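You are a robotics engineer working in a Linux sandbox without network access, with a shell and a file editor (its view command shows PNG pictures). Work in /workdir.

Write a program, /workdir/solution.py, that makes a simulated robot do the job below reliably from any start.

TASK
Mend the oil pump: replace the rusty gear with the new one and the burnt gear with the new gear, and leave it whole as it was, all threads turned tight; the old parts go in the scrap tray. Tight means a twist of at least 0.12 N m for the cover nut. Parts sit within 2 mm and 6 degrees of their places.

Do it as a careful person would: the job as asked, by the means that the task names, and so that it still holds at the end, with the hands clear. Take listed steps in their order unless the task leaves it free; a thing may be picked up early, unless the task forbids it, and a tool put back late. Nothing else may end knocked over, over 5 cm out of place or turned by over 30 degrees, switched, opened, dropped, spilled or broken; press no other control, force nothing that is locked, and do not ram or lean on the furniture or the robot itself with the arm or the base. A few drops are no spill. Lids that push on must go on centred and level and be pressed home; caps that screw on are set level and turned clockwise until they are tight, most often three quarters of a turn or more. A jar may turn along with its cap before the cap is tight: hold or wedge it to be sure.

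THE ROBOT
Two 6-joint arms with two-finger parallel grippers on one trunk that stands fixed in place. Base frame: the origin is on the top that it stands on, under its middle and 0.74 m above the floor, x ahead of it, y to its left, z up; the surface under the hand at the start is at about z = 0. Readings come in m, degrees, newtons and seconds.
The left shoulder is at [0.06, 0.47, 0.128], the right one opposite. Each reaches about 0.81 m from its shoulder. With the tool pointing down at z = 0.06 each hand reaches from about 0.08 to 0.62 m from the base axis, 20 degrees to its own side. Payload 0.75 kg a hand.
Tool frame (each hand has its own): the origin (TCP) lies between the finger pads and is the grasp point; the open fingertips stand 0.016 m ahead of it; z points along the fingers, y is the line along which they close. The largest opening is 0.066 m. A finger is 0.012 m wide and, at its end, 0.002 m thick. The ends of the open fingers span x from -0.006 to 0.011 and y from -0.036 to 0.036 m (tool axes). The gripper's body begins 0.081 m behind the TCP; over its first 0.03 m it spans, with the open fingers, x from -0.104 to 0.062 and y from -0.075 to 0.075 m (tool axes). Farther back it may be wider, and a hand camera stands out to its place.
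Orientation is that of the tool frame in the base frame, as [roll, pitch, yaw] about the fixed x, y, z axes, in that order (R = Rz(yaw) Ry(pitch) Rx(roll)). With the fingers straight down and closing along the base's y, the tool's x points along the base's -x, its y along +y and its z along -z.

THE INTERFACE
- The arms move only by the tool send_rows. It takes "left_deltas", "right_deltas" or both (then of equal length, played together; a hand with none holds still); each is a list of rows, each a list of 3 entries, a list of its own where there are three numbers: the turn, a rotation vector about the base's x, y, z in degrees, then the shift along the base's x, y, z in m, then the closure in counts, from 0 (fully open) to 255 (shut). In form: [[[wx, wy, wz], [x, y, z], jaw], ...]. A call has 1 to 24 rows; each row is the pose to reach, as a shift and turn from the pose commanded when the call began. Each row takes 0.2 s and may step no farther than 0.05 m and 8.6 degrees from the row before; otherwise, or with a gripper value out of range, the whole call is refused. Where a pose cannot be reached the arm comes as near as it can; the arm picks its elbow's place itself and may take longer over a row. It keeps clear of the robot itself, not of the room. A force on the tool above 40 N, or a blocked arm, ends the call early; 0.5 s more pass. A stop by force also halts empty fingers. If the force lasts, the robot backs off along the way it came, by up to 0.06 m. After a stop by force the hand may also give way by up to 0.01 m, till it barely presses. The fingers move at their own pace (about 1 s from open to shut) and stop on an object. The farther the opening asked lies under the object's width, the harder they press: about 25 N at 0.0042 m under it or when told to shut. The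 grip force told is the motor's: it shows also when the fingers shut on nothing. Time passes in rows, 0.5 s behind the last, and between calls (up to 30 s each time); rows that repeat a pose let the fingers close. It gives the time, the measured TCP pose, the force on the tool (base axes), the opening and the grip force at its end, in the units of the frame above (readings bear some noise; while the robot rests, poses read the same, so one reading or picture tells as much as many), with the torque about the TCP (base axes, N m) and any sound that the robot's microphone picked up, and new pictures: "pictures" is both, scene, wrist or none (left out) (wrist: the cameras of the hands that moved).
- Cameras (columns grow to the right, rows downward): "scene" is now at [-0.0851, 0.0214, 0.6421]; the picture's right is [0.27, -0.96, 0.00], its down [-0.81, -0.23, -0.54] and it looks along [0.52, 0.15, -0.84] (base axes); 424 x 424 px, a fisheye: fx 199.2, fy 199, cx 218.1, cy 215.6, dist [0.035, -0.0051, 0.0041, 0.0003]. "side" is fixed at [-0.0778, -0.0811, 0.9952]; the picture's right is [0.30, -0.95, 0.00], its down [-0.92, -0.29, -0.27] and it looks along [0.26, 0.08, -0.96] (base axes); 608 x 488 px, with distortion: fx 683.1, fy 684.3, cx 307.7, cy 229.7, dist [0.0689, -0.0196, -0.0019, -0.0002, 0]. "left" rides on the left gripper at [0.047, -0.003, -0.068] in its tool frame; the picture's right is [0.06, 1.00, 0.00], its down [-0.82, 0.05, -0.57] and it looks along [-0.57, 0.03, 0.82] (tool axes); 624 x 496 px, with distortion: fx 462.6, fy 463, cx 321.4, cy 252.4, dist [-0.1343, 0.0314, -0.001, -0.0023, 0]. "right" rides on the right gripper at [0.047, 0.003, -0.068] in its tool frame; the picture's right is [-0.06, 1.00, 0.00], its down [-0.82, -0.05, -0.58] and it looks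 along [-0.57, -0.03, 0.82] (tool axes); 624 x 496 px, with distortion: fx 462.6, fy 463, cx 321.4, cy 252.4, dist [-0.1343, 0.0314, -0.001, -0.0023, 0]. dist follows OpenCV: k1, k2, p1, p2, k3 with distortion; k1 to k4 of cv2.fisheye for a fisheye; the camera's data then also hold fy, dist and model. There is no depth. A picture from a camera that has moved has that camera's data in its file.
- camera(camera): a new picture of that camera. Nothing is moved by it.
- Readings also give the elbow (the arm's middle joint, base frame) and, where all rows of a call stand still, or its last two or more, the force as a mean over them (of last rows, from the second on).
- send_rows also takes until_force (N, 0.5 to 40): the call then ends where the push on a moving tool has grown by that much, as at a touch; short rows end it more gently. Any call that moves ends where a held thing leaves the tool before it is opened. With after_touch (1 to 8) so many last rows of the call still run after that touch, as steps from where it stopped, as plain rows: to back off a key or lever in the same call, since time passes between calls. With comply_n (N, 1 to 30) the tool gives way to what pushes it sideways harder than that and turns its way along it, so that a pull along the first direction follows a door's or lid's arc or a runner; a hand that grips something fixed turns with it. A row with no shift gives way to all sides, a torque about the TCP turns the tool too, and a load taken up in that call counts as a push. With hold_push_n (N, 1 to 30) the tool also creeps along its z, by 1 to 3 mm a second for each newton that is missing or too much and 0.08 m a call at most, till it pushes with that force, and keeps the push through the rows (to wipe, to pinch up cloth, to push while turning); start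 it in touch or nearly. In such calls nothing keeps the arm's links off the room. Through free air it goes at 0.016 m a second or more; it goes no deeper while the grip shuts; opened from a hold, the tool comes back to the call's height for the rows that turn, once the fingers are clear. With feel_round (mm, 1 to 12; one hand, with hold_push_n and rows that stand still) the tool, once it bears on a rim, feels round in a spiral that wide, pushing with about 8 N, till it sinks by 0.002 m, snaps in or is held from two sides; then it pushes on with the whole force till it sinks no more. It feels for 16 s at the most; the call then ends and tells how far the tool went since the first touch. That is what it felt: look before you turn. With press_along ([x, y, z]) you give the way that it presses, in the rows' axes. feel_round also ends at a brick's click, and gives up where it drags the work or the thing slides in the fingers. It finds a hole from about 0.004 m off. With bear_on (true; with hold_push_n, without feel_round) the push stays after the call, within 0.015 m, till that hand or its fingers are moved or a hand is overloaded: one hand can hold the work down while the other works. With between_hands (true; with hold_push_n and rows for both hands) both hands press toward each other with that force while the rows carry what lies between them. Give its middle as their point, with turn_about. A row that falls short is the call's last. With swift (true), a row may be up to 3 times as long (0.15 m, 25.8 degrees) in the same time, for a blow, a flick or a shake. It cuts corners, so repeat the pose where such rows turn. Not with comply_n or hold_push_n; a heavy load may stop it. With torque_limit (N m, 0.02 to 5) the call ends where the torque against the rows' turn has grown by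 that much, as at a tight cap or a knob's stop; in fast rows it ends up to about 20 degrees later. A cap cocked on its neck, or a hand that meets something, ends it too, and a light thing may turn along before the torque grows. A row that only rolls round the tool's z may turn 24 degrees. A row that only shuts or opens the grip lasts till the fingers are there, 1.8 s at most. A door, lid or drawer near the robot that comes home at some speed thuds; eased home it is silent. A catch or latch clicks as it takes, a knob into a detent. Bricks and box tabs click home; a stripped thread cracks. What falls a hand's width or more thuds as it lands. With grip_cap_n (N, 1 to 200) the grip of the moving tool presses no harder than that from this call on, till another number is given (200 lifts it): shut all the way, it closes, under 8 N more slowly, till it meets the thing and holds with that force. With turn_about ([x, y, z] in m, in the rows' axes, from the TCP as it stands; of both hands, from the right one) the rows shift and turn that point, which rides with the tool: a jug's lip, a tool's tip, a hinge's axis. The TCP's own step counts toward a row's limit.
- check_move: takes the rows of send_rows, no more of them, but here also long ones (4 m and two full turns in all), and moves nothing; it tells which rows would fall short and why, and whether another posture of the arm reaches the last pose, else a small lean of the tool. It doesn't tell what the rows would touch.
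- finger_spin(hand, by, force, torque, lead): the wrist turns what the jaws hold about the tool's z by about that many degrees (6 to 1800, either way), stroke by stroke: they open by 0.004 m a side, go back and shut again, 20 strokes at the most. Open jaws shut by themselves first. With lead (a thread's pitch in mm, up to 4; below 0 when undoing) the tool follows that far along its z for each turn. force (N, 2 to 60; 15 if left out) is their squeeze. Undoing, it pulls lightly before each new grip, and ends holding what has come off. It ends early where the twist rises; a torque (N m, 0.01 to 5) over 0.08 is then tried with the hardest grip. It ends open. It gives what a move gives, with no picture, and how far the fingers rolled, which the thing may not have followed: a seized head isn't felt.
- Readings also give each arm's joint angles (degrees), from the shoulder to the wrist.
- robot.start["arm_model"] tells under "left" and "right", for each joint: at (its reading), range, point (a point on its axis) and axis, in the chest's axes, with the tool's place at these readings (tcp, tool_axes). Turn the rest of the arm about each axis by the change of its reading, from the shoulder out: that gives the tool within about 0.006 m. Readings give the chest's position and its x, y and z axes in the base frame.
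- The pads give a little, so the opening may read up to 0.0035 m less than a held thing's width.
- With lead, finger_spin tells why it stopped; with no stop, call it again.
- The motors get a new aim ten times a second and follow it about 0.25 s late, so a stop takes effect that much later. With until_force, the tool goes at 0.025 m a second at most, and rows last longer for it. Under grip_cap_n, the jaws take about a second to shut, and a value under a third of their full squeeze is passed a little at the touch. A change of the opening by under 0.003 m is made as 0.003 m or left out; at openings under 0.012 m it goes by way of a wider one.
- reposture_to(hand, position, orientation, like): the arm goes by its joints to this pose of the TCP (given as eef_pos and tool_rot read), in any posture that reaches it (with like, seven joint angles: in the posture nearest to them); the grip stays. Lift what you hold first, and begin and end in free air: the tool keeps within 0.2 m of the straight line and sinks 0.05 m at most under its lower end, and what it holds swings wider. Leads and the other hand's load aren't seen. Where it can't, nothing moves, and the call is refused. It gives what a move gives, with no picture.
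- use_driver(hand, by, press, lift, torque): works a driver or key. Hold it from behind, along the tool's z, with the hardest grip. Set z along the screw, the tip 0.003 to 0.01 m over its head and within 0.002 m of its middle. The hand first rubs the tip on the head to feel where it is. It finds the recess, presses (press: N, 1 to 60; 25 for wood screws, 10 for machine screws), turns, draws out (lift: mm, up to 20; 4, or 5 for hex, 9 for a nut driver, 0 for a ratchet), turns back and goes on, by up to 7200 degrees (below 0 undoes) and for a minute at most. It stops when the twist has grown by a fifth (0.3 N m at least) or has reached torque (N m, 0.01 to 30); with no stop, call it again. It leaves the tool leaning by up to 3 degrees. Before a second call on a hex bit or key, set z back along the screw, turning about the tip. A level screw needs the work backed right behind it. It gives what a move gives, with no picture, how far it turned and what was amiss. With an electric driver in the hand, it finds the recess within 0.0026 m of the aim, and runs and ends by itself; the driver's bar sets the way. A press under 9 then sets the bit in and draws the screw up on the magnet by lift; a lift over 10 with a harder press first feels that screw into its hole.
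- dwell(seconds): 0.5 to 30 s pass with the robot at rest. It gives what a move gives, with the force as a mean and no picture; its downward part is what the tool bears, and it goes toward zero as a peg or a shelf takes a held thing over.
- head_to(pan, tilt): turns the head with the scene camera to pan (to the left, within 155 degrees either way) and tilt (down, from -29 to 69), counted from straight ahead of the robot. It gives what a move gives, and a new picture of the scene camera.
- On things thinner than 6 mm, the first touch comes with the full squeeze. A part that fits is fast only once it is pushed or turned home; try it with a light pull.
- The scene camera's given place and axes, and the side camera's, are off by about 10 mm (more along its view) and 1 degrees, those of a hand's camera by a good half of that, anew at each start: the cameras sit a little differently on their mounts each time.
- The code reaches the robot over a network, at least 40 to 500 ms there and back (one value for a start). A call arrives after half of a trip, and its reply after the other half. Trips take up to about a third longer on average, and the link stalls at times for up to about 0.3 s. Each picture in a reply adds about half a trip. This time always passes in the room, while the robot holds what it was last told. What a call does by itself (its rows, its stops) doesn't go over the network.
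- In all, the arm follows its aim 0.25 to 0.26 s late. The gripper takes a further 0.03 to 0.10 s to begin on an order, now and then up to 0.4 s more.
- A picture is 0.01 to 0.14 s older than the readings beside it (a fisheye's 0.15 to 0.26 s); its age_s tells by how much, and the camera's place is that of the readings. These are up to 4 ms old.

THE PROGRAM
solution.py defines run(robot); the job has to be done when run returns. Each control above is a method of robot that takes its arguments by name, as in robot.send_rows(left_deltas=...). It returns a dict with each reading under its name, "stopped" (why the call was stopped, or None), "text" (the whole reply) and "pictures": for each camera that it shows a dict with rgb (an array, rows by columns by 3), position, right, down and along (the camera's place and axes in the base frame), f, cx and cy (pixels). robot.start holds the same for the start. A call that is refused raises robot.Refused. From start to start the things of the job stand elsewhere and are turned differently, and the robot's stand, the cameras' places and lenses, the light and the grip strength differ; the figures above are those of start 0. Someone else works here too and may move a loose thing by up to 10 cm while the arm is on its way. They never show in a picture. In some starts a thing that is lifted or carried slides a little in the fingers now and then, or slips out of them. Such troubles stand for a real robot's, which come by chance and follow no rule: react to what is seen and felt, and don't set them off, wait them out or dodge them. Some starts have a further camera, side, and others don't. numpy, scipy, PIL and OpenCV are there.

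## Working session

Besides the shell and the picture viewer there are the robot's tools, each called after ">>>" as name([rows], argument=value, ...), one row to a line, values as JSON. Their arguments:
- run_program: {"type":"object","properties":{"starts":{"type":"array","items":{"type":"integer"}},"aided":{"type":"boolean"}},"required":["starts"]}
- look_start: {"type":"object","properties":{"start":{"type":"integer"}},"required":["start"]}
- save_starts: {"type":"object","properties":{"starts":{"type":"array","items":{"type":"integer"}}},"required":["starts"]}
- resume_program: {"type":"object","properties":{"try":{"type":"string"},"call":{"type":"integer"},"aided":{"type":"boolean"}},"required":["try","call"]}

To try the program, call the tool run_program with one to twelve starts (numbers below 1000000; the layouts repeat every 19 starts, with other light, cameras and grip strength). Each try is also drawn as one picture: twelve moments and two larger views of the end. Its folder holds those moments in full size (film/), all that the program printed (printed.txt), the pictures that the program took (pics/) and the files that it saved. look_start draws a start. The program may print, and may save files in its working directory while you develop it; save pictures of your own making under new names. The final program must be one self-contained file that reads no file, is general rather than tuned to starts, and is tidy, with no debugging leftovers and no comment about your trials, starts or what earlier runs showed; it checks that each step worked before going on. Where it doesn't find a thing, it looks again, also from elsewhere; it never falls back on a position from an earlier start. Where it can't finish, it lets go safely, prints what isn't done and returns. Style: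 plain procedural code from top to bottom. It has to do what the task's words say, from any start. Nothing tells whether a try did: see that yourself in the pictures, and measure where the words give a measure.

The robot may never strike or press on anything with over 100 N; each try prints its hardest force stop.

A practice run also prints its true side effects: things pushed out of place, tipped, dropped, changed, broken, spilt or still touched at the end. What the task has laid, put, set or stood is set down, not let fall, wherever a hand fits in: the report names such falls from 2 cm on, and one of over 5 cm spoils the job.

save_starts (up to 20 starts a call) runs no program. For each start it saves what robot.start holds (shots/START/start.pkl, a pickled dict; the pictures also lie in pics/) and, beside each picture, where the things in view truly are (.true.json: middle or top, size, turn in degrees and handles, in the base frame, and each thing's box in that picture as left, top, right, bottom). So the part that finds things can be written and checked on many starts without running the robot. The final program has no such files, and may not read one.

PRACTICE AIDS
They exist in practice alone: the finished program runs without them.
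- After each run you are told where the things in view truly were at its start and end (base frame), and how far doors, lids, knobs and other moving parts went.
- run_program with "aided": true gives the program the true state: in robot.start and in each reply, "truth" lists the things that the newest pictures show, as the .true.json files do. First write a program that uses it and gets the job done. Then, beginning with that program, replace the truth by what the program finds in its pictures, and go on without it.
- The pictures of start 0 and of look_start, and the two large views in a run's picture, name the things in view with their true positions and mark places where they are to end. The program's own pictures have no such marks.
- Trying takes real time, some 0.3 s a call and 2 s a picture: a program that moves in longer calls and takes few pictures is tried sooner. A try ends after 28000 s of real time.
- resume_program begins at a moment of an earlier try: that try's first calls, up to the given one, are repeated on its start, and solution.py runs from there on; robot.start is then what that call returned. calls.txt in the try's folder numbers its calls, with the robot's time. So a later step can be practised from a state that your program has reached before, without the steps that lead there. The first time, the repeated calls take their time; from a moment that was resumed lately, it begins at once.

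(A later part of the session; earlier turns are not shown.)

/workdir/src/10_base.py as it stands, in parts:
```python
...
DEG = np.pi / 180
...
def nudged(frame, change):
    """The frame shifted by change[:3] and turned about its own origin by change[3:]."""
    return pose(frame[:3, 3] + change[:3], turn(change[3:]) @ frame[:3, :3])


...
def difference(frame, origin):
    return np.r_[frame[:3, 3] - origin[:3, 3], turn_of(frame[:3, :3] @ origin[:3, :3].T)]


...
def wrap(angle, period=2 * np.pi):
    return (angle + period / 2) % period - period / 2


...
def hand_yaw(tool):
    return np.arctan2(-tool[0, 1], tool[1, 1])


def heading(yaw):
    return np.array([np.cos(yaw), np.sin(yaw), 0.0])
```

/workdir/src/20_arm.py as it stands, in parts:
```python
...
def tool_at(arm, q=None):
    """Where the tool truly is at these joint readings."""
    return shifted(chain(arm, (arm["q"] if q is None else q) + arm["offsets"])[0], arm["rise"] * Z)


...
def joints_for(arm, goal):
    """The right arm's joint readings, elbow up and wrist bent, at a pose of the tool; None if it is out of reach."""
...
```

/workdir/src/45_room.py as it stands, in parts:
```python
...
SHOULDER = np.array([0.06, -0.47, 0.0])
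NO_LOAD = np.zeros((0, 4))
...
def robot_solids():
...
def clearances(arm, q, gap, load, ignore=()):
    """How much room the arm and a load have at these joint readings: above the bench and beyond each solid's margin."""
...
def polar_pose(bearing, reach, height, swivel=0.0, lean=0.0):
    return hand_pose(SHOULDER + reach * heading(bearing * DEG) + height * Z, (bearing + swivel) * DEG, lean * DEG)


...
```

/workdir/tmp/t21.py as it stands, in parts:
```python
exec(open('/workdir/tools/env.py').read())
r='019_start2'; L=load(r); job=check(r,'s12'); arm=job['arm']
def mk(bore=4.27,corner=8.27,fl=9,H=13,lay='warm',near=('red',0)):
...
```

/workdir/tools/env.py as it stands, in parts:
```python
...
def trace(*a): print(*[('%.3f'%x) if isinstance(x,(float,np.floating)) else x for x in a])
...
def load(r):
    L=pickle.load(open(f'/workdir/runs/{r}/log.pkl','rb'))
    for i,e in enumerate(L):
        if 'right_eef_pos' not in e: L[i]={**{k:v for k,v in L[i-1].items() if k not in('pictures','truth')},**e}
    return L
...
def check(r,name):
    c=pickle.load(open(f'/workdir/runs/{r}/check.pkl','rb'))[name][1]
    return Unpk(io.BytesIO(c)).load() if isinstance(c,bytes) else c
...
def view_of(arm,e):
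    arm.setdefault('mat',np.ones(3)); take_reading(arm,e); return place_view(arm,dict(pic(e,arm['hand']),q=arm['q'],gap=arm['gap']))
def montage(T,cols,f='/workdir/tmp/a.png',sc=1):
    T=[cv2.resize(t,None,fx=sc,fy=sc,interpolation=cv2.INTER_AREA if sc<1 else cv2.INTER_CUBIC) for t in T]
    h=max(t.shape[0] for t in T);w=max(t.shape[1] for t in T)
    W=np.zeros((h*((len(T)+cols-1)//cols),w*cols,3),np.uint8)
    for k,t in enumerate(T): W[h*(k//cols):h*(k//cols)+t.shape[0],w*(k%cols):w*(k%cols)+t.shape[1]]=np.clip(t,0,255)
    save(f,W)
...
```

```bash
cd /workdir && cat > tmp/d.py <<'E'
exec(open('/workdir/tools/env.py').read())
import re,collections
P=pickle.load(open('runs/021_start8/probe.pkl','rb'))
print(collections.Counter(re.sub(r'[\d.]+','#',t) for _,_,t in P).most_common(12))
job=check('020_start8','s5'); arm=job['arm']; arm['offsets']=np.zeros(6); arm['rise']=0; arm['room']=robot_solids()
bad=np.array(['every row' not in t for _,_,t in P]); Q=np.degrees([q for _,q,_ in P])
print(bad[:600].sum(),bad[600:].sum())
C=np.array([clearances(arm,q,.028,NO_LOAD) for _,q,_ in P])*1e3
print(list(arm['room']))
for k in np.flatnonzero(bad)[:70]:
    g,q,t=P[k]; print(k,(g[:3,3]*1e3).round(),Q[k].round(),C[k].round(),re.findall(r'row \d: [^;]*; short by [\d.]+',t)[-1:] or t[:100])
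E
python3 tmp/d.py
```

```text
[('every row is in reach', 657), ('right hand would fall short: row #, # (row #: joint # at its end (# is at the shoulder); short by # m and # degrees; another posture of the arm reaches the last pose)', 115), ("right hand would fall short: row # (row #: the arm would meet the robot's body; short by # m and # degrees; no clear posture reaches the last pose from here)", 35), ('right hand would fall short: row # (row #: joint # at its end (# is at the shoulder); short by # m and # degrees; another posture of the arm reaches the last pose)', 31), ("right hand would fall short: row # (row #: the arm would meet the robot's body; short by # m and # degrees; no clear posture reaches the last pose from here; it does with the tool turned by [-#, #, #] degrees about the base axes)", 20), ("right hand would fall short: row # (row #: the arm would meet the robot's body; short by # m and # degrees; no clear posture reaches the last pose from here; it does with the tool turned by [-#, -#, #] degrees about the base axes)", 8), ("right hand would fall short: row # (row #: the arm would meet the robot's body; short by # m and # degrees; another posture of the arm reaches the last pose)", 7), ("right hand would fall short: row # (row #: the arm would meet the robot's body; short by # m and # degrees; no clear posture reaches the last pose from here; it does with the tool turned by [-#, #, -#] degrees about the base axes)", 6), ('right hand would fall short: row #, # (row #: joint # at its end (# is at the shoulder); short by # m and # degrees; no clear posture reaches the last pose from here)', 5), ('right hand would fall short: row #, #, # (row #: joint # at its end (# is at the shoulder); short by # m and # degrees; another posture of the arm reaches the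 last pose)', 4), ("right hand would fall short: row # (row #: the arm would meet the robot's body; short by # m and # degrees; no clear posture reaches the last pose from here; it does with the tool turned by [#, #, #] degrees about the base axes)", 3), ("right hand would fall short: row # (row #: the arm would meet the robot's body; short by # m and # degrees; no clear posture reaches the last pose from here; it does with the tool turned by [#, -#, #] degrees about the base axes)", 3)]
152 91
['pole foot', 'pole collar', 'pole', 'base plate', 'base', 'shoulder', 'left base']
0 [ 205. -288.   37.] [  60.  -17.  149.  -16.   37. -128.] [ 22. 207. 225. 242.  73.  50.  57. 589.] ['row 4: joint 6 at its end (1 is at the shoulder); short by 0.022']
14 [ 180. -472.   59.] [-18. -30. 153.  11.  68.  39.] [ 44. 343. 361. 359.  29.   9.  15. 762.] ["row 4: the arm would meet the robot's body; short by 0.039"]
15 [ -15. -278.  138.] [111. -27. 133.  -0.  73. -86.] [122. 147. 165. 166. 107.  80.  72. 566.] ['row 3: joint 6 at its end (1 is at the shoulder); short by 0.001']
18 [   8. -329.   61.] [ 110.  -32.  153.   -0.   59. -114.] [ 45. 206. 224. 229.  30.  27.  21. 620.] ['row 3: joint 6 at its end (1 is at the shoulder); short by 0.002']
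19 [ 207. -446.   51.] [   9.  -31.  154.   -0.   56. -113.] [ 35. 316. 335. 347.  25.  23.  16. 705.] ["row 4: the arm would meet the robot's body; short by 0.018"]
22 [   6. -353.  147.] [ 77. -58. 150.  24.  81. -75.] [129. 242. 261. 266. 114.  46.   3. 640.] ['row 3: joint 6 at its end (1 is at the shoulder); short by 0.001']
28 [  -8. -272.  119.] [  87.   -8.  128.   23.   87. -143.] [102. 108. 123. 136.  87.  99. 105. 504.] ['row 2: joint 6 at its end (1 is at the shoulder); short by 0.002']
29 [ 204. -469.   30.] [ 10. -12. 148.  -8.  62. -18.] [ 15. 364. 382. 394.  15.  41.  53. 752.] ["row 4: the arm would meet the robot's body; short by 0.006"]
32 [ 208. -464.   68.] [  10.  -36.  154.   -7.   60. -112.] [ 52. 325. 343. 356.  37.  25.  13. 713.] ["row 4: the arm would meet the robot's body; short by 0.012"]
39 [ 157. -481.   48.] [ 28. -11. 151. -17.  76. 163.] [ 31. 341. 360. 372.  16.   0.  10. 723.] ["row 4: the arm would meet the robot's body; short by 0.056"]
44 [  54. -372.  143.] [  52.  -34.  144.   19.   99. -147.] [126. 239. 257. 271. 111.  43.  -2. 627.] ['row 3: joint 6 at its end (1 is at the shoulder); short by 0.001']
47 [ 116. -262.   70.] [  75.  -18.  141.   -0.   57. -147.] [ 54. 156. 174. 187.  78.  70.  59. 544.] ['row 3: joint 6 at its end (1 is at the shoulder); short by 0.001']
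49 [ 187. -334.   75.] [  50.  -31.  149.   -4.   54. -156.] [ 59. 243. 261. 274.  62.  63.   9. 631.] ['row 3: joint 6 at its end (1 is at the shoulder); short by 0.002']
50 [  58. -310.   57.] [ 91. -29. 152.   0.  57.  70.] [ 41. 181. 200. 212.  30.  31.  30. 577.] ["row 4: the arm would meet the robot's body; short by 0.008"]
57 [ 209. -474.   36.] [ -4. -33. 159.   3.  48. -23.] [ 20. 362. 380. 379.  23.  14.  24. 767.] ["row 4: the arm would meet the robot's body; short by 0.008"]
58 [  96. -300.   81.] [  63.   -9.  136.   13.   80. -158.] [ 63. 167. 186. 198.  51.  77.  70. 556.] ['row 3: joint 6 at its end (1 is at the shoulder); short by 0.002']
66 [ 197. -480.   55.] [ 11. -31. 154. -12.  62. -60.] [ 39. 334. 352. 370.  24.  12.  12. 722.] ["row 4: the arm would meet the robot's body; short by 0.029"]
71 [ 266. -363.  165.] [  27.  -23.  125.   -0.   78. -163.] [149. 318. 337. 354. 134. 132.  64. 675.] ['row 3: joint 6 at its end (1 is at the shoulder); short by 0.002']
72 [  -4. -254.  126.] [ 92. -26. 137.  18.  65. -80.] [108. 132. 151. 164. 102.  91.  83. 533.] ['row 3: joint 6 at its end (1 is at the shoulder); short by 0.002']
73 [  67. -305.   50.] [ 87. -26. 152.   0.  55. 134.] [ 34. 196. 214. 226.  34.  40.  30. 591.] ["row 4: the arm would meet the robot's body; short by 0.004"]
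76 [  30. -245.  113.] [  98.  -20.  133.   -0.   67. -159.] [ 97. 128. 147. 159.  99. 107.  64. 526.] ['row 3: joint 6 at its end (1 is at the shoulder); short by 0.001']
89 [ 228. -323.  145.] [  41.  -24.  130.   -0.   74. -143.] [129. 265. 284. 298. 114. 108.  71. 626.] ['row 3: joint 6 at its end (1 is at the shoulder); short by 0.001']
90 [ 159. -384.  116.] [  28.  -24.  139.    8.   88. -162.] [ 99. 284. 303. 324.  84.  40.  24. 672.] ['row 3: joint 6 at its end (1 is at the shoulder); short by 0.001']
94 [ 196. -411.   41.] [ 24. -29. 155.   0.  53. 140.] [ 25. 330. 348. 361.  19.  31.   9. 718.] ["row 4: the arm would meet the robot's body; short by 0.021"]
96 [  62. -330.   68.] [ 84. -38. 155.   4.  61. 121.] [ 52. 227. 246. 258.  37.  21.  11. 616.] ["row 4: the arm would meet the robot's body; short by 0.021"]
99 [ 108. -254.   57.] [  47.  -18.  152.   45.   52. -115.] [ 40. 181. 199. 212.  57.  52.  54. 569.] ['row 3: joint 6 at its end (1 is at the shoulder); short by 0.002']
100 [  56. -345.  139.] [ 51. -54. 150.  24.  83. -90.] [122. 235. 253. 267. 107.  41.  -3. 635.] ['row 3: joint 6 at its end (1 is at the shoulder); short by 0.002']
104 [ 189. -410.   45.] [  15.  -11.  145.    8.   70. -166.] [ 27. 336. 354. 369.  22.  55.  26. 715.] ['row 3: joint 6 at its end (1 is at the shoulder); short by 0.002']
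108 [ 125. -392.  160.] [  52.  -52.  142.   -1.   89. -148.] [144. 278. 296. 310. 129.  61.   5. 666.] ['row 3: joint 6 at its end (1 is at the shoulder); short by 0.003']
114 [  37. -252.   72.] [  71.  -17.  145.   33.   59. -114.] [ 55. 149. 167. 180.  66.  60.  72. 537.] ['row 3: joint 6 at its end (1 is at the shoulder); short by 0.002']
116 [ 194. -330.   68.] [  34.   -4.  132.   13.   78. -159.] [ 50. 276. 295. 310.  64.  92.  91. 631.] ['row 3: joint 6 at its end (1 is at the shoulder); short by 0.001']
123 [  -5. -315.  158.] [145. -29. 136. -26.  89. -57.] [144. 216. 234. 237. 129.  73.  43. 635.] ['row 4: joint 6 at its end (1 is at the shoulder); short by 0.049']
125 [ -30. -266.  170.] [ 109.  -17.  120.    6.   89. -156.] [153. 156. 144. 146. 138. 126.  85. 545.] ['row 2: joint 6 at its end (1 is at the shoulder); short by 0.001']
127 [ 189. -345.   30.] [ 82. -11. 154. -42.  58. 139.] [ 13. 211. 229. 242.  28.  23.  35. 599.] ["row 4: the arm would meet the robot's body; short by 0.009"]
134 [  33. -381.  149.] [ 107.  -54.  145.   -0.   89. -153.] [133. 259. 278. 291. 118.  50.   1. 657.] ['row 2: joint 6 at its end (1 is at the shoulder); short by 0.001']
136 [  94. -310.  120.] [ 100.  -47.  151.  -19.   66. -117.] [105. 215. 233. 246.  90.  56.   2. 611.] ['row 3: joint 6 at its end (1 is at the shoulder); short by 0.002']
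143 [ 132. -377.   52.] [ 79. -23. 153. -16.  70. -32.] [ 37. 191. 209. 221.  22.   7.  18. 579.] ["row 4: the arm would meet the robot's body; short by 0.045"]
145 [ 183. -489.  101.] [-19. -23. 142.   6.  85.  13.] [ 87. 344. 362. 378.  72.  36.  39. 763.] ["row 4: the arm would meet the robot's body; short by 0.009"]
150 [  69. -237.  158.] [  88.  -22.  126.   -0.   76. -102.] [142. 133. 132. 145. 127. 106.  98. 502.] ['row 3: joint 6 at its end (1 is at the shoulder); short by 0.001']
152 [ 203. -392.   46.] [ 29. -26. 153.   0.  54.  78.] [ 30. 314. 332. 344.  27.  33.  30. 702.] ["row 4: the arm would meet the robot's body; short by 0.017"]
154 [  68. -289.   47.] [ 88. -22. 149.  -0.  53. -97.] [ 31. 164. 183. 195.  40.  37.  45. 553.] ['row 3: joint 6 at its end (1 is at the shoulder); short by 0.002']
158 [ 165. -353.   38.] [ 48. -26. 154.   0.  52. 143.] [ 22. 265. 283. 296.  27.  29.  14. 653.] ["row 4: the arm would meet the robot's body; short by 0.004"]
168 [ 121. -249.   91.] [  49.  -19.  142.   34.   62. -110.] [ 73. 171. 189. 202.  82.  68.  79. 559.] ['row 3: joint 6 at its end (1 is at the shoulder); short by 0.001']
170 [ 169. -492.   61.] [-18. -39. 157.   4.  66.  45.] [ 45. 340. 359. 351.  30.   1.  -2. 760.] ["row 4: the arm would meet the robot's body; short by 0.053"]
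171 [ 202. -398.   70.] [  -0.  -27.  151.   23.   65. -121.] [ 52. 316. 335. 348.  37.  30.  26. 705.] ["row 4: the arm would meet the robot's body; short by 0.008"]
172 [  28. -280.  107.] [  97.  -19.  134.    3.   76. -167.] [ 90. 146. 164. 177.  76.  96.  49. 547.] ['row 2: joint 6 at its end (1 is at the shoulder); short by 0.002']
173 [  76. -311.  163.] [  89.  -40.  136.   -4.   81. -125.] [147. 192. 211. 224. 132.  73.  38. 589.] ['row 3: joint 6 at its end (1 is at the shoulder); short by 0.002']
174 [  -6. -288.  156.] [ 101.  -25.  129.    9.   84. -133.] [139. 161. 174. 174. 124.  89.  78. 567.] ['row 3: joint 6 at its end (1 is at the shoulder); short by 0.002']
175 [ 200. -384.   65.] [ 31. -29. 150.   0.  59. 107.] [ 49. 301. 320. 335.  38.  38.  32. 689.] ["row 4: the arm would meet the robot's body; short by 0.006"]
178 [ 120. -258.  148.] [  74.  -24.  129.   -0.   75. -124.] [132. 155. 166. 181. 117. 100.  92. 536.] ['row 3: joint 6 at its end (1 is at the shoulder); short by 0.002']
180 [ 215. -429.   69.] [-11. -36. 156.  25.  58.  87.] [ 54. 354. 372. 367.  42.  27.  12. 769.] ["row 4: the arm would meet the robot's body; short by 0.008"]
183 [  86. -338.   88.] [  42.  -34.  152.   25.   75. -125.] [ 71. 246. 264. 278.  56.  21.  -1. 634.] ['row 3: joint 6 at its end (1 is at the shoulder); short by 0.001']
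184 [  73. -317.  163.] [  99.  -44.  139.  -11.   81. -110.] [147. 199. 218. 231. 132.  70.  35. 602.] ['row 3: joint 6 at its end (1 is at the shoulder); short by 0.001']
202 [ 155. -388.   17.] [ 53. -11. 151.  -9.  61. -15.] [  3. 236. 254. 268.  -2.  27.  38. 611.] ["row 4: the arm would meet the robot's body; short by 0.022"]
205 [  97. -280.   16.] [  79.  -14.  150.   -0.   43. -159.] [  0. 176. 194. 206.  54.  16.  28. 564.] ['row 3: joint 6 at its end (1 is at the shoulder); short by 0.001']
210 [  35. -335.  131.] [ 100.  -42.  144.   -0.   78. -113.] [115. 202. 221. 234. 100.  44.   6. 616.] ['row 3: joint 6 at its end (1 is at the shoulder); short by 0.001']
212 [ 137. -373.   51.] [  36.  -26.  153.   11.   66. -147.] [ 34. 272. 291. 303.  19.  16.  14. 661.] ['row 3: joint 6 at its end (1 is at the shoulder); short by 0.002']
215 [  -9. -301.   48.] [ 112.  -22.  149.   -0.   53. -102.] [ 32. 177. 195. 201.  42.  38.  49. 596.] ['row 3: joint 6 at its end (1 is at the shoulder); short by 0.001']
217 [  70. -334.   73.] [ 75. -40. 155.   9.  63. -77.] [ 56. 203. 221. 234.  41.  13.   0. 614.] ["row 4: the arm would meet the robot's body; short by 0.021"]
220 [ 131. -366.   73.] [ 49. -10. 141.   4.  83.   6.] [ 60. 232. 250. 263.  45.  37.  49. 620.] ["row 4: the arm would meet the robot's body; short by 0.014"]
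221 [ 213. -464.   61.] [  2. -31. 152.   0.  59.  76.] [ 45. 366. 385. 390.  30.  22.  20. 770.] ["row 4: the arm would meet the robot's body; short by 0.009"]
225 [  59. -326.   86.] [ 79. -39. 151.   9.  66.  97.] [ 70. 216. 234. 247.  55.  26.   4. 604.] ["row 4: the arm would meet the robot's body; short by 0.011"]
226 [ 159. -265.  104.] [  46.  -10.  130.   22.   76. -133.] [ 87. 198. 216. 233.  87. 103. 107. 575.] ['row 3: joint 6 at its end (1 is at the shoulder); short by 0.003']
228 [ 169. -396.   52.] [  27.  -24.  151.    5.   66. -163.] [ 35. 297. 315. 327.  20.  39.  -2. 685.] ['row 3: joint 6 at its end (1 is at the shoulder); short by 0.001']
230 [ 156. -319.   40.] [ 32. -24. 156.  30.  50.  74.] [ 26. 262. 280. 292.  32.  21.  30. 650.] ["row 4: the arm would meet the robot's body; short by 0.012"]
233 [  60. -351.   81.] [ 96. -48. 156.  -4.  67.  42.] [ 64. 219. 238. 251.  49.  18.   2. 608.] ["row 4: the arm would meet the robot's body; short by 0.014"]
239 [ 208. -406.   54.] [  37.  -36.  158.  -15.   50. -121.] [ 39. 304. 323. 335.  38.  30.   8. 693.] ["row 4: the arm would meet the robot's body; short by 0.004"]
240 [ -10. -293.   75.] [134. -16. 142. -23.  68. -50.] [ 60. 180. 199. 203.  58.  59.  70. 600.] ['row 4: joint 6 at its end (1 is at the shoulder); short by 0.063']
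242 [  12. -318.   34.] [ 99. -23. 154.   9.  52.  68.] [ 18. 176. 194. 206.  21.  23.  29. 591.] ["row 4: the arm would meet the robot's body; short by 0.024"]
243 [ 192. -389.   61.] [  -3.  -26.  154.   29.   64. -125.] [ 43. 317. 335. 348.  29.  22.  17. 705.] ["row 4: the arm would meet the robot's body; short by 0.021"]
```

```bash
cd /workdir && cat > tmp/d.py <<'E'
exec(open('/workdir/tools/env.py').read())
import re,collections
from scipy.optimize import differential_evolution
P=pickle.load(open('runs/021_start8/probe.pkl','rb'))
P=[p+(k,) for k,p in enumerate(P) if 'every row' in p[2] or "robot's body" in p[2]]
short=np.array([float((re.findall(r"body; short by ([\d.]+)",p[2]) or [0])[0]) for p in P]); bad=np.array(["robot's body" in p[2] for p in P]); near=np.array([p[3]<600 for p in P])
print('base',(bad&near).sum(),near.sum(),'pole',(bad&~near).sum(),(~near).sum())
job=check('020_start8','s5'); arm=job['arm']; arm['offsets']=np.zeros(6); arm['rise']=0; arm['room']=robot_solids()
for p,s in zip(P,short):
    if p[3]>=600 and s: print(p[3],(p[0][:3,3]*1e3).round(),np.degrees(p[1]).round(),(clearances(arm,p[1],.028,NO_LOAD)*1e3).round(),s)
G=np.array([p[0] for p in P])[near]; bad=bad[near]; short=short[near]
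# one ball on the hand + one for the tip, against an upright capsule
def room(v):
    out=[]
    for c,r in (((v[0],0,v[1]),v[2]),((0,0,v[3]),v[4]),((0,0,v[7]),v[8])):
        p=G[:,:3,3]+G[:,:3,:3]@np.array(c)-SHOULDER-[v[9],0,0]; dz=p[:,2]-np.clip(p[:,2],v[6],v[5])
        out.append(np.sqrt(p[:,0]**2+p[:,1]**2+dz**2)-r)
    return np.min(out,0)
def cost(v):
    r=room(v); return np.mean(np.where(bad,np.maximum(r+0.002,0),np.maximum(0.002-r,0)))+0.1*np.mean(np.abs(r+short)[bad])
res=differential_evolution(cost,[(-.1,.05),(-.16,-.05),(.05,.25),(-.05,.02),(.05,.2),(0,.2),(-.1,.1),(-.25,-.05),(.05,.25),(-.05,.05)],seed=0,maxiter=400,tol=1e-4)
r=room(res.x); print(res.x*1e3,res.fun,'bad max',np.sort(r[bad])[-6:]*1e3,'good min',np.sort(r[~bad])[:12]*1e3)
E
python3 tmp/d.py
```

```text
base 74 522 pole 11 220
602 [-65. -83. 163.] [110.  10.  90.  -3.  80.  91.] [147.  81.  51.  -0. 225. 260. 168. 385.] 0.029
618 [-65.  91. 131.] [111.  48.  36. -24.  93.  83.] [113.  47.  34.   4. 236. 168. 172. 241.] 0.151
633 [ -19. -131.  106.] [103.   3. 111.  -0.  67.  -9.] [ 90.  49.  56.  -3. 178. 214. 137. 396.] 0.009
703 [-65.  82.  27.] [115.  61.  36. -36.  95. -73.] [ 15.  17.  35.  43. 174. 186. 197. 253.] 0.159
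724 [32. 90. 61.] [93. 48. 47. -0. 85.  2.] [ 45.  14.  21.  -1. 232. 171. 166. 156.] 0.102
779 [-77.  61.  26.] [116.  49.  58. -33.  80. -75.] [ 13.  12.  30.  38. 216. 167. 170. 286.] 0.153
783 [ -76. -114.  123.] [111.   7. 101.   0.  71.  15.] [107.  56.  56.   3. 209. 230. 147. 384.] 0.056
813 [-65. -72. 107.] [119.  25.  83. -24.  90. 129.] [ 89.  24.  29.  14. 257. 214. 133. 381.] 0.069
827 [38. 96. 61.] [ 92.  50.  43.   0.  87. 123.] [ 45.   4.   7.   2. 226. 162. 170. 186.] 0.079
891 [-65.  87.  66.] [109.  47.  49. -18.  81.  84.] [ 49.  11.  18.   2. 232. 174. 169. 234.] 0.172
893 [-51. -71.  43.] [121.  30.  93. -35.  79. 129.] [ 26.   7.  26.  17. 221. 192. 130. 393.] 0.04
[  -1.2  -137.13  173.34  -44.3   183.62   23.37   -5.18 -145.74  210.16   -2.62] 0.0012126528693421526 bad max [-1.85 -1.07  2.58  2.67  3.45  3.56] good min [-30.57 -18.73 -14.91 -11.42  -9.22  -8.88  -8.84  -7.59  -7.05  -6.97  -5.6   -4.99]
```

```bash
cd /workdir && cat > tmp/d.py <<'E'
exec(open('/workdir/tools/env.py').read())
import re,collections
from scipy.optimize import differential_evolution
P=pickle.load(open('runs/021_start8/probe.pkl','rb'))[:600]
P=[p+(k,) for k,p in enumerate(P) if 'every row' in p[2] or "robot's body" in p[2]]
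short=np.array([float((re.findall(r"body; short by ([\d.]+)",p[2]) or [0])[0]) for p in P]); bad=short>0
G=np.array([p[0] for p in P]); Q=np.array([p[1] for p in P])
rows=[]
for g,q,s in zip(G,Q,short):
    d=g[:3,3]-SHOULDER; b=np.arctan2(d[1],d[0]); r=np.hypot(*d[:2])
    if r<.175 and d[2]<.09: rows.append((r*1e3,d[2]*1e3,b/DEG,-np.degrees(np.arcsin(g[:3,2]@heading(b))),np.degrees(np.arcsin(g[:3,2]@heading(b+np.pi/2))),wrap(hand_yaw(g)-b)/DEG,s*1e3,q[2]/DEG))
print('reach z bearing inward side swivel short elbow')
print(np.array(sorted(rows)).round().astype(int))
E
python3 tmp/d.py
```

```text
reach z bearing inward side swivel short elbow
[[  92   58   -3   35   10  -16   54  147]
 [  94   31   94   35    0    0   43  149]
 [  98   48   -7   18  -33 -120   56  151]
 [  99   78  104   32    5  -10   32  145]
 [ 104   34   35   19    1   -2   27  154]
 [ 111   61  -12    3    4  -54   53  157]
 [ 115   68   35   11   37  -72   49  149]
 [ 118   52   52    9  -22   67   45  153]
 [ 119   81   90   -5   -3  -34   14  156]
 [ 120   59   -1    7   13  -61   39  153]
 [ 121   65   40    0    0   24   19  156]
 [ 121   63   66    3   -1   23   13  155]
 [ 122   31   87    0    0  -59   49  161]
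 [ 124   31   18   13    4  -18   12  154]
 [ 124   38   22   11  -14 -128   45  154]
 [ 124   78   62   -4    4   40   15  156]
 [ 125   17   41   18  -12   34   22  151]
 [ 126   73   56   32    7  -14   14  141]
 [ 128   73   98   36    4   -7    0  139]
 [ 131   86   10    0    0 -100   20  152]
 [ 135   85  108    6    5  -39   11  149]
 [ 135   34   55   -2    7   75   46  159]
 [ 137   73   86   -4    7   62   21  155]
 [ 137   55   -4    2  -11   81   29  154]
 [ 137   44   17    1  -13  -92   36  156]
 [ 137   47   96    0    0   -4    0  156]
 [ 139   90   43    0    0   98   17  150]
 [ 139   47   15    0    0  -64   31  156]
 [ 140   62   30    0    0   23    4  154]
 [ 140   68   89   -3    3 -129   21  155]
 [ 142   57   18    4   -9   64   24  152]
 [ 144   48   97   -7    9   51   33  159]
 [ 144   86   90   -3    7 -112   11  151]
 [ 144   30    0   16  -10   33    6  148]
 [ 145   60   12   18  -23 -129   13  143]
 [ 146   78   -5    0    0    4    0  151]
 [ 146   26   76    4    7  -62   26  155]
 [ 147   33   51    0    0  111   35  157]
 [ 147   86  109   13   36  -70   11  142]
 [ 148   68    2   -4   -5  124   12  154]
 [ 148   41   24    0    0 -140   21  155]
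 [ 148   45   50    0    0   76   28  155]
 [ 149   51    9    0    0  113   18  154]
 [ 149   36   -1   -6    2   18    8  159]
 [ 150   20   62    9  -38   76    9  148]
 [ 152   78   92   14  -32   66    5  142]
 [ 152   87   13   -9  -12  127    0  153]
 [ 153   34  -13    0    0   22    0  156]
 [ 153   61    2    0    0  -76    9  152]
 [ 153   54   40   -1    4   72   23  154]
 [ 155   61   32   -7   27   75   21  154]
 [ 156   88  -13    0    0  -31    0  148]
 [ 156   80   74    6  -14   69    0  146]
 [ 156   89   15   -1   19  -94    0  148]
 [ 156   80    5    4   12  108    0  147]
 [ 156   83    6    7   -7   44    0  145]
 [ 157   73    7    1   -1 -109    0  150]
 [ 157   38   48    0    0 -143    4  154]
 [ 158   59   10    0    0   92    9  152]
 [ 158   48  108   13   -6   25    0  146]
 [ 158   54   11    0    0  -97    9  152]
 [ 158   16   59   30   -3    6    0  139]
 [ 159   34  107    1    7  -83   24  154]
 [ 159   70   27   -3   22   82    8  151]
 [ 159   55   25    0    0   78   15  152]
 [ 160   21   50   -7   17 -112   36  159]
 [ 160   55   84    0    0   92    8  152]
 [ 160   17    4    2   -2 -148    0  155]
 [ 160   56   31  -18  -20  -47   20  161]
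 [ 160   57   91    0    0  -70    8  152]
 [ 160   83   24  -12    9   37    0  154]
 [ 160   72   40   10    7  -37    0  144]
 [ 160   73   75   -2  -15  -82    0  150]
 [ 160   69   15  -12   17 -126    8  156]
 [ 161   54   23  -11   -9  143    4  158]
 [ 162   75   11   16  -12   38    0  141]
 [ 162   71    2   -8    2   15    0  154]
 [ 163   24  108    9   -2   14    0  150]
 [ 163   46   29    0    0  -78   17  153]
 [ 163   73    8    0    0   41    0  149]
 [ 164   42   92    0   -2  -82   15  153]
 [ 164   36   86    1    2  -55    0  153]
 [ 164   65   32    0    0 -108    6  150]
 [ 165   30   13    0    0    4    0  154]
 [ 165   47   66    7    3  -23    0  148]
 [ 165   27   75   23    1   -4    0  141]
 [ 165   50   87    0    0 -134    4  152]
 [ 165   15   59   -1    6 -100   20  156]
 [ 166   35   10    0    0   42    6  153]
 [ 166   85   66   14   16  -49    0  140]
 [ 166   65   12   -5    4   41    0  152]
 [ 167   37    5    6  -17   72    0  149]
 [ 167   71   70    0    0  -32    0  149]
 [ 167   32    7    6  -15   66    0  149]
 [ 168   85    0    3    0    0    0  145]
 [ 168   73   38    0    0   -5    0  148]
 [ 169   76   95   -4    8   61    0  150]
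 [ 169   86  -10    0    0 -144    0  146]
 [ 170   21   61    1  -17  -92    6  153]
 [ 171   82   24   -6  -33  101    0  149]
 [ 172   87   77  -14   -3  -11    0  154]
 [ 173   73   80    6  -38 -100    0  142]
 [ 173   71   80   39   -6   10    0  129]
 [ 174   16   33   16  -11 -145    0  144]
 [ 174   79  -11    3   -5 -122    0  145]
 [ 174   49   26    0    0  138    0  150]
 [ 174   32  115   17  -10 -150    0  142]]
```

```bash
cd /workdir && cat > tmp/d.py <<'E'
exec(open('/workdir/tools/env.py').read())
import re,collections
from scipy.optimize import differential_evolution
P=pickle.load(open('runs/021_start8/probe.pkl','rb'))[:600]
job=check('020_start8','s5'); arm=job['arm']; arm['offsets']=np.zeros(6); arm['rise']=0; arm['room']=robot_solids()
P=[p+(k,) for k,p in enumerate(P) if 'every row' in p[2] or "robot's body" in p[2]]
B=[];G=[]
for g,q,t,k in P:
    m=re.findall(r"body; short by ([\d.]+) m and ([\d.]+)",t)
    if not m: G.append(g); continue
    b=np.arctan2(*(g[:3,3]-SHOULDER)[1::-1]); qv=joints_for(arm,polar_pose(b/DEG,.3,.2)); qv[5]=q[5]; v=tool_at(arm,qv)
    d=difference(v,g); s=float(m[0][0])/np.linalg.norm(d[:3]); B.append(nudged(g,d*s))
    if len(B)<12: print(m, np.degrees(np.linalg.norm(d[3:]))*s)
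G=np.array(G);B=np.array(B)
def room(v,F,each=False):
    out=[]
    for c,r in (((v[0],v[1],v[2]),v[3]),((v[0],-v[1],v[2]),v[3]),((v[4],0,v[5]),v[6]),((v[7],v[8],v[9]),v[10]),((v[7],-v[8],v[9]),v[10])):
        p=F[:,:3,3]+F[:,:3,:3]@np.array(c)-SHOULDER; dz=p[:,2]-np.clip(p[:,2],-1,v[11])
        out.append(np.sqrt(p[:,0]**2+p[:,1]**2+dz**2)-r)
    return np.array(out) if each else np.min(out,0)
def cost(v): return np.abs(room(v,B)).mean()+np.maximum(-room(v,G),0).sum()/len(B)
for seed in range(3):
    res=differential_evolution(cost,[(-.1,.06),(0,.09),(-.16,.02),(.05,.25),(-.11,.06),(-.22,.02),(.05,.25),(-.1,.06),(0,.09),(-.16,.02),(.05,.25),(-.02,.15)],seed=seed,maxiter=500,tol=1e-3)
    print(res.x*1e3,res.fun*1e3,np.sort(room(res.x,B))[[0,1,2,-3,-2,-1]]*1e3,np.sort(room(res.x,G))[:5]*1e3,np.bincount(room(res.x,B,1).argmin(0)))
E
python3 tmp/d.py
```

```text
[('0.039', '5.0')] 4.6240574453179955
[('0.018', '0.0')] 0.009135473691152049
[('0.006', '1.0')] 0.6337304706666501
[('0.012', '1.0')] 0.7771648244382922
[('0.056', '15.0')] 12.738316472205184
[('0.008', '0.0')] 0.0034207540406696107
[('0.008', '0.0')] 0.269536795878102
[('0.029', '3.0')] 3.189592652595998
[('0.004', '0.0')] 0.0018924681434525877
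[('0.021', '0.0')] 0.0091275952360292
[('0.021', '1.0')] 0.8553536883710444
[  27.43   53.24  -37.63  128.8   -15.7  -215.27  139.52   -2.51   33.17  -10.57  145.69   19.36] 5.306319977275171 [-17.43 -12.18 -11.35  12.93  14.1   14.5 ] [-15.25 -10.13 -10.07  -9.28  -5.3 ] [ 3  4  0 27 40]
[  -2.59   33.04  -10.68  145.91  -74.5  -218.43   63.12   27.81   53.26  -37.74  128.66   19.11] 5.3058300430629695 [-17.44 -12.2  -11.38  12.83  14.14  14.59] [-15.14 -10.    -9.92  -9.18  -5.29] [27 40  0  3  4]
[  27.27   53.14  -38.13  128.99  -38.09 -136.42  175.84   -2.72   33.37  -11.36  145.96   19.52] 5.309431229420268 [-17.59 -11.99 -11.13  12.36  14.53  14.88] [-15.14 -10.06  -9.8   -9.14  -5.46] [ 3  3  0 27 41]
```

```bash
cd /workdir && cat >> tmp/d.py <<'E'
E
python3 - <<'E'
s=open('/workdir/tmp/d.py').read()
s=s[:s.index('def room')]+'''
def room(v,F,each=False):
    out=[]
    for c,r in (((v[0],v[1],v[2]),v[3]),((v[0],-v[1],v[2]),v[3]),((v[4],v[5],v[6]),v[7]),((v[4],-v[5],v[6]),v[7])):
        p=F[:,:3,3]+F[:,:3,:3]@np.array(c)-SHOULDER-[v[8],0,0]; 
        d=np.maximum(np.abs(p)-[v[9],v[10],v[11]],0)
        out.append(np.linalg.norm(d,axis=1)-r)
    return np.array(out) if each else np.min(out,0)
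def cost(v): return np.abs(room(v,B)).mean()+np.maximum(-room(v,G),0).sum()/len(B)
for seed in range(2):
    res=differential_evolution(cost,[(-.03,.03),(0,.06),(-.05,.02),(.0,.2),(-.11,.06),(0,.09),(-.22,-.02),(.0,.25),(-.05,.05),(0,.13),(0,.13),(0,.12)],seed=seed,maxiter=500,tol=1e-3)
    print(res.x*1e3,res.fun*1e3,np.sort(room(res.x,B))[[0,1,2,-3,-2,-1]]*1e3,np.sort(room(res.x,G))[:5]*1e3,np.bincount(room(res.x,B,1).argmin(0)))
rows=[]
for g,r in zip(B,room(res.x,B)):
    d=g[:3,3]-SHOULDER; b=np.arctan2(d[1],d[0]); q=joints_for(arm,g)
    rows.append((wrap(hand_yaw(g)-b)/DEG,np.hypot(*d[:2])*1e3,d[2]*1e3,b/DEG,-np.degrees(np.arcsin(g[:3,2]@heading(b))),np.degrees(np.arcsin(g[:3,2]@heading(b+np.pi/2))),r*1e3))
print('swivel reach z bearing inward side resid');print(np.array(sorted(rows,key=lambda r:abs(r[0]))).round().astype(int))
'''
open('/workdir/tmp/d.py','w').write(s)
E
python3 tmp/d.py | tail -78
```

```text
[('0.021', '1.0')] 0.8553536883710444
[ -3.33  36.54 -11.83 115.92  28.96  46.4  -59.11 110.   -14.31  32.67  20.81  34.33] 4.604999507293226 [-16.03 -11.31  -5.52  13.67  16.42  17.96] [-13.59 -10.35  -4.33  -4.27  -3.3 ] [30 39  2  3]
[ -3.64  35.23 -10.83 115.67  27.84  45.49 -62.26 111.6  -15.3   34.71  20.59  34.85] 4.602133468680347 [-14.86 -11.26  -5.47  12.62  15.18  16.56] [-14.44 -10.92  -5.25  -3.95  -3.49] [30 39  2  3]
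swivel reach z bearing inward side resid
[[   0  127   58   94   30    0    0]
 [  -2  125   51   35   17    1   -4]
 [  -9  127   94  104   27    4   13]
 [ -13  137   81   56   30    7   10]
 [ -14  137   88   -3   28    7   17]
 [ -18  133   39   18   13    4   -2]
 [  19  154   42   -1   -5    2    0]
 [  23  143   65   30    0    0    0]
 [  23  132   71   66    2   -1   -1]
 [  24  136   76   40    0    0   -1]
 [ -25  133  106   -9   20    9   15]
 [  32  140   33   41   17  -11  -11]
 [  32  148   34    0   16  -10    1]
 [ -35  131   89   90   -4   -3   -2]
 [ -39  144   91  108    5    4   11]
 [  40  137   87   62   -4    3   -1]
 [ -42  123  108   90   24   22    2]
 [  42  169   40   10    0    0    5]
 [ -52  154   92  -12    2    3   10]
 [ -52  174   70   31  -16  -19    0]
 [  54  167   71   97   -6    8    9]
 [  55  125  109   96   13  -21   -4]
 [ -57  151   83   -1    6   11    4]
 [ -59  158   65   87    0    0    0]
 [ -59  194   21   75  -14  -24    0]
 [ -60  164   45   76    4    7   -3]
 [  61  152   80   52    9  -18   -2]
 [ -62  155   96   35   12   28    9]
 [  63  160   73   18    4   -8    1]
 [  64  153   86   86   -3    6    5]
 [ -64  162   69   15    0    0    5]
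 [  65  156   81   92   14  -31    3]
 [ -67  156   93  109   13   34    9]
 [ -70  166   63   91    0    0    4]
 [  73  170   70   40   -1    4    3]
 [  74  156   27   62    9  -36  -15]
 [ -74  185   38   44  -10  -33    0]
 [  76  168   65   50    0    0   -1]
 [ -76  160   67    2    0    0    0]
 [  78  170   66   25    0    0    2]
 [ -78  174   59   29    0    0    5]
 [  78  159   74   -4    2  -10    1]
 [  79  167   67   55   -1    6   -1]
 [  80  170   75   32   -5   24    4]
 [ -81  175   52  107    1    6    4]
 [ -82  173   53   92    0   -2    7]
 [  84  165   75   27   -2   21    0]
 [ -87  140  103   32    1   20   -5]
 [ -87  150  109  103    0    0   10]
 [ -90  149   97   57    0   13   -3]
 [  92  165   61   84    0    0   -1]
 [  92  164   65   10    0    0   -1]
 [ -93  174   26   61    1  -17   -4]
 [ -96  163   69   17    1  -11   -2]
 [ -97  164   61   11    0    0   -2]
 [  98  153  100   43    0    0    1]
 [ -99  177   32   59   -1    6   -1]
 [-100  147   97   10    0    0    0]
 [-106  182   49   50   -5   15    4]
 [-108  168   69   32    0    0    0]
 [ 111  170   58   51    0    0   -2]
 [-111  153   92   90   -3    7    3]
 [ 113  162   64    9    0    0    0]
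 [-117  186   50   57  -10   19   11]
 [ 123  157   75    2   -3   -5    2]
 [-125  166   74   15  -12   16    4]
 [-128  156   81   89   -2    3    4]
 [-129  143   81   -7   17  -25   -2]
 [-131  154   68   12   18  -21   -1]
 [-132  157   69   22    9  -11   -1]
 [-134  168   53   87    0    0    8]
 [-140  163   56   24    0    0    1]
 [ 142  164   57   23  -11   -8    6]
 [-143  160   41   48    0    0   -4]]
```

```bash
cd /workdir
grep -h "hold new gear\|STEP.*fit_gear" runs/019_start2/trace.txt runs/020_start{0,6,8,12}/trace.txt | cut -c1-120
cat > tmp/d.py <<'E'
exec(open('/workdir/tools/env.py').read())
import re
T=[]
for r in ['019_start2','020_start0','020_start6','020_start8','020_start12']:
    L=load(r); job=check(r,'s5'); arm=job['arm']
    ids=[int(m) for m in re.findall(r'\|(\d+)\] hold new gear',open(f'runs/{r}/trace.txt').read())]
    for i in ids:
        v=view_of(arm,L[i])
        if np.linalg.norm(v['tool'][:2,3]-job['pump'][:2,3])<.04 and len(T)<12:
            im=v['rgb'][20:330,150:480].copy(); cv2.putText(im,f'{r[4:]} {i}',(5,20),0,.6,(255,255,0),1); T.append(im)
montage(T,4)
E
python3 tmp/d.py
```

```text
[652|652] === STEP 6 fit_gear t 759.300
[672|672] hold new gear 1 0.963 77 [ 0.26 0.49 0.16 -0.65 0.14 -0.16]
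[676|676] hold new gear 1 0.562 45 [-0.29 -0.25 0.3 0.42 -0.26 0.03]
[734|734] === STEP 8 fit_gear t 847.200
[760|760] hold new gear 2 0.927 76 [ 0.31 -0.16 -0.2 0.08 0.4 -0.09]
[763|763] hold new gear 2 0.214 18 [ 0.51 0.43 -1.65 -0.36 -0.25 -0.83]
[395|395] === STEP 6 fit_gear t 590.100
[494|494] hold new gear 1 0.974 75 [ 0.59 -0.19 0.17 0.22 0.41 0.2 ]
[498|498] hold new gear 1 0.333 26 [ 0.01 0.17 0.25 -0.4 0.31 0.42]
[568|568] === STEP 8 fit_gear t 808.600
[590|590] hold new gear 2 0.962 76 [ 0.86 -0.38 -0.17 0.62 0.22 -1.63]
[593|593] hold new gear 2 0.244 19 [ 0.53 -0.58 -0.42 0.32 0.25 0.93]
[611|611] hold new gear 2 0.287 23 [-1.51 1.05 -0.41 -1.14 -2.19 -2.94]
[613|613] hold new gear 2 0.259 21 [-1.49 1.34 -0.78 -1.75 -2.49 -3.9 ]
[629|629] hold new gear 2 0.259 21 [-2.29 -0.78 -0.46 0.9 -3.25 -1.6 ]
[631|631] hold new gear 2 0.354 29 [-3.13 -0.46 -0.38 0.77 -4.25 -2.12]
[650|650] hold new gear 2 0.346 28 [-2.67 0.27 -0.51 -0.11 -3.72 -3.06]
[652|652] hold new gear 2 0.293 24 [-2.26 -0.44 -0.77 0.49 -3.43 -2.39]
[668|668] hold new gear 2 0.378 31 [-4.61 -0.6 -0.29 1.24 -5.91 -1.4 ]
[670|670] hold new gear 2 0.395 32 [-3.41 -0.72 0.13 0.68 -4.82 0.58]
[691|691] hold new gear 2 0.370 30 [-2.35 -0.25 -0.11 0.13 -2.48 -1.44]
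[693|693] hold new gear 2 0.375 30 [-4.56 -0.09 -0.77 -0.14 -6.01 -1.9 ]
[718|718] hold new gear 2 0.309 25 [-1.89 -0.2 -0.07 0.08 -1.86 -1.38]
[720|720] hold new gear 2 0.415 34 [-4.74 -0.36 -0.09 0.49 -6.28 -1.35]
[735|735] hold new gear 2 0.469 38 [-5.02 -0.8 -0.61 1.41 -6.62 -1.7 ]
[737|737] hold new gear 2 0.439 36 [-4.74 -0.81 -0.67 1.51 -6.27 -1.73]
[758|758] hold new gear 2 0.329 27 [-5.53 0.55 -0.02 -0.56 -6.7 -2.38]
[760|760] hold new gear 2 0.272 22 [-1.23 -0.97 -0.14 0.75 -2.29 3.68]
[781|781] hold new gear 2 0.305 25 [-3.72 -0.89 -0.31 0.79 -5.01 0.55]
[783|783] hold new gear 2 0.383 31 [-4.27 -0.23 0.04 0.14 -5.34 -0.55]
[804|804] hold new gear 2 0.247 20 [-3.05 -1.41 -0.03 1.33 -4.11 1.43]
[806|806] hold new gear 2 0.263 21 [-2.1 -0.25 0.01 0.15 -3.09 1.17]
[826|826] hold new gear 2 0.469 38 [-5.04 -0.31 -0.23 0.49 -6.28 -1.77]
[828|828] hold new gear 2 0.427 35 [-4.87 -0.52 -0.15 0.66 -6.06 -1.28]
[852|852] hold new gear 2 0.173 14 [-1.89 -1.11 -0.28 1.09 -3.01 2.54]
[854|854] hold new gear 2 0.444 36 [-4.39 -0.54 -0.13 0.66 -5.51 -1.08]
[869|869] hold new gear 2 0.444 36 [-4.65 -0.21 -0.01 0.31 -5.68 -1.69]
[871|871] hold new gear 2 0.284 23 [-2.09 -1.19 0.2 1.18 -2.92 2.05]
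[884|884] hold new gear 2 0.378 31 [-3.33 -1.8 -0.56 1.94 -4.72 0.97]
[886|886] hold new gear 2 0.415 34 [-4.46 -0.38 -0.08 0.46 -5.54 -1.13]
[904|904] hold new gear 2 0.444 36 [-4.64 -0.27 -0.31 0.37 -5.86 -1.48]
[906|906] hold new gear 2 0.427 35 [-4.62 -0.52 -0.23 0.62 -5.79 -1.24]
[928|928] hold new gear 2 0.272 22 [-2.55 -0.85 0. 0.94 -2.39 -2.43]
[930|930] hold new gear 2 0.278 22 [-2.82 -0.32 -0.61 0.36 -3.09 -2.5 ]
[949|949] hold new gear 2 0.241 19 [-1.02 -0.37 -0.24 0.62 -0.96 -2.62]
[951|951] hold new gear 2 0.237 19 [-0.54 0.28 -0.55 -0.1 -0.74 -5.21]
[966|966] hold new gear 2 0.241 19 [-1.14 -0.1 0.03 0.11 -1.3 -2.83]
[968|968] hold new gear 2 0.256 21 [-2.14 -0.03 -0.18 -0.01 -2.49 -0.91]
[988|988] hold new gear 2 0.263 21 [-2.24 -0.23 -0.71 0.59 -2.37 -2.57]
[990|990] hold new gear 2 0.265 22 [-1.49 -0.95 -0.75 0.72 -2.12 0.06]
[388|388] === STEP 6 fit_gear t 598.900
[403|403] hold new gear 1 0.951 77 [ 0.13 0.28 0.3 -0.28 0.47 0.02]
[406|406] hold new gear 1 0.463 38 [-0.05 0.12 -0. -0.16 -0.11 -0.18]
[469|469] === STEP 8 fit_gear t 687.500
[487|487] hold new gear 2 0.951 78 [ 0.44 0.44 0.08 -0.54 0.21 0.08]
[490|490] hold new gear 2 0.310 26 [ 0.37 0.54 -0.02 -0.43 0.44 -0.52]
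[410|410] === STEP 6 fit_gear t 720.100
[430|430] hold new gear 1 0.966 85 [ 0.46 0.1 0.13 -0.09 0.18 0.09]
[433|433] hold new gear 1 0.517 45 [ 0.01 0.13 -0.03 -0.2 -0.06 -0.16]
[495|495] === STEP 8 fit_gear t 836.200
[380|380] === STEP 6 fit_gear t 582.700
[439|439] hold new gear 1 0.988 79 [ 0.45 -0.22 0.3 0.21 0.5 0.05]
[553|553] hold new gear 1 0.963 78 [ 0.09 -0.17 -0.07 0.42 0.43 0.2 ]
[557|557] hold new gear 1 0.561 46 [-0.44 0.7 0.44 -1.16 -0.4 -0.4 ]
[583|583] hold new gear 1 0.598 49 [ 0.74 0.24 -0.3 -0.26 0.73 -0.34]
[585|585] hold new gear 1 0.585 48 [ 0.27 0.14 -0.24 -0.19 0.26 -0.11]
[606|606] hold new gear 1 0.519 42 [-1.06 -1.03 0.22 1.41 -1.17 0.11]
[608|608] hold new gear 1 0.566 47 [-1.1 -0.89 0.24 1.26 -1.44 0.23]
[629|629] hold new gear 1 0.578 48 [ 0.58 0.47 -0.04 -0.62 0.74 0.05]
[631|631] hold new gear 1 0.524 43 [-0. 0.07 0.09 -0.17 0.08 0.02]
[694|694] === STEP 8 fit_gear t 959.500
[717|717] hold new gear 2 0.976 82 [-0.06 -0.02 0.03 0.26 -0.06 0.24]
[720|720] hold new gear 2 0.272 22 [ 1.54 0.16 -0.7 0.12 1.33 -1.48]
[741|741] hold new gear 2 0.280 23 [ 1.5 0.34 -0.77 -0.26 1.35 -0.57]
[743|743] hold new gear 2 0.214 18 [ 0.79 -0.24 -0.14 0.46 1.05 0.64]
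```

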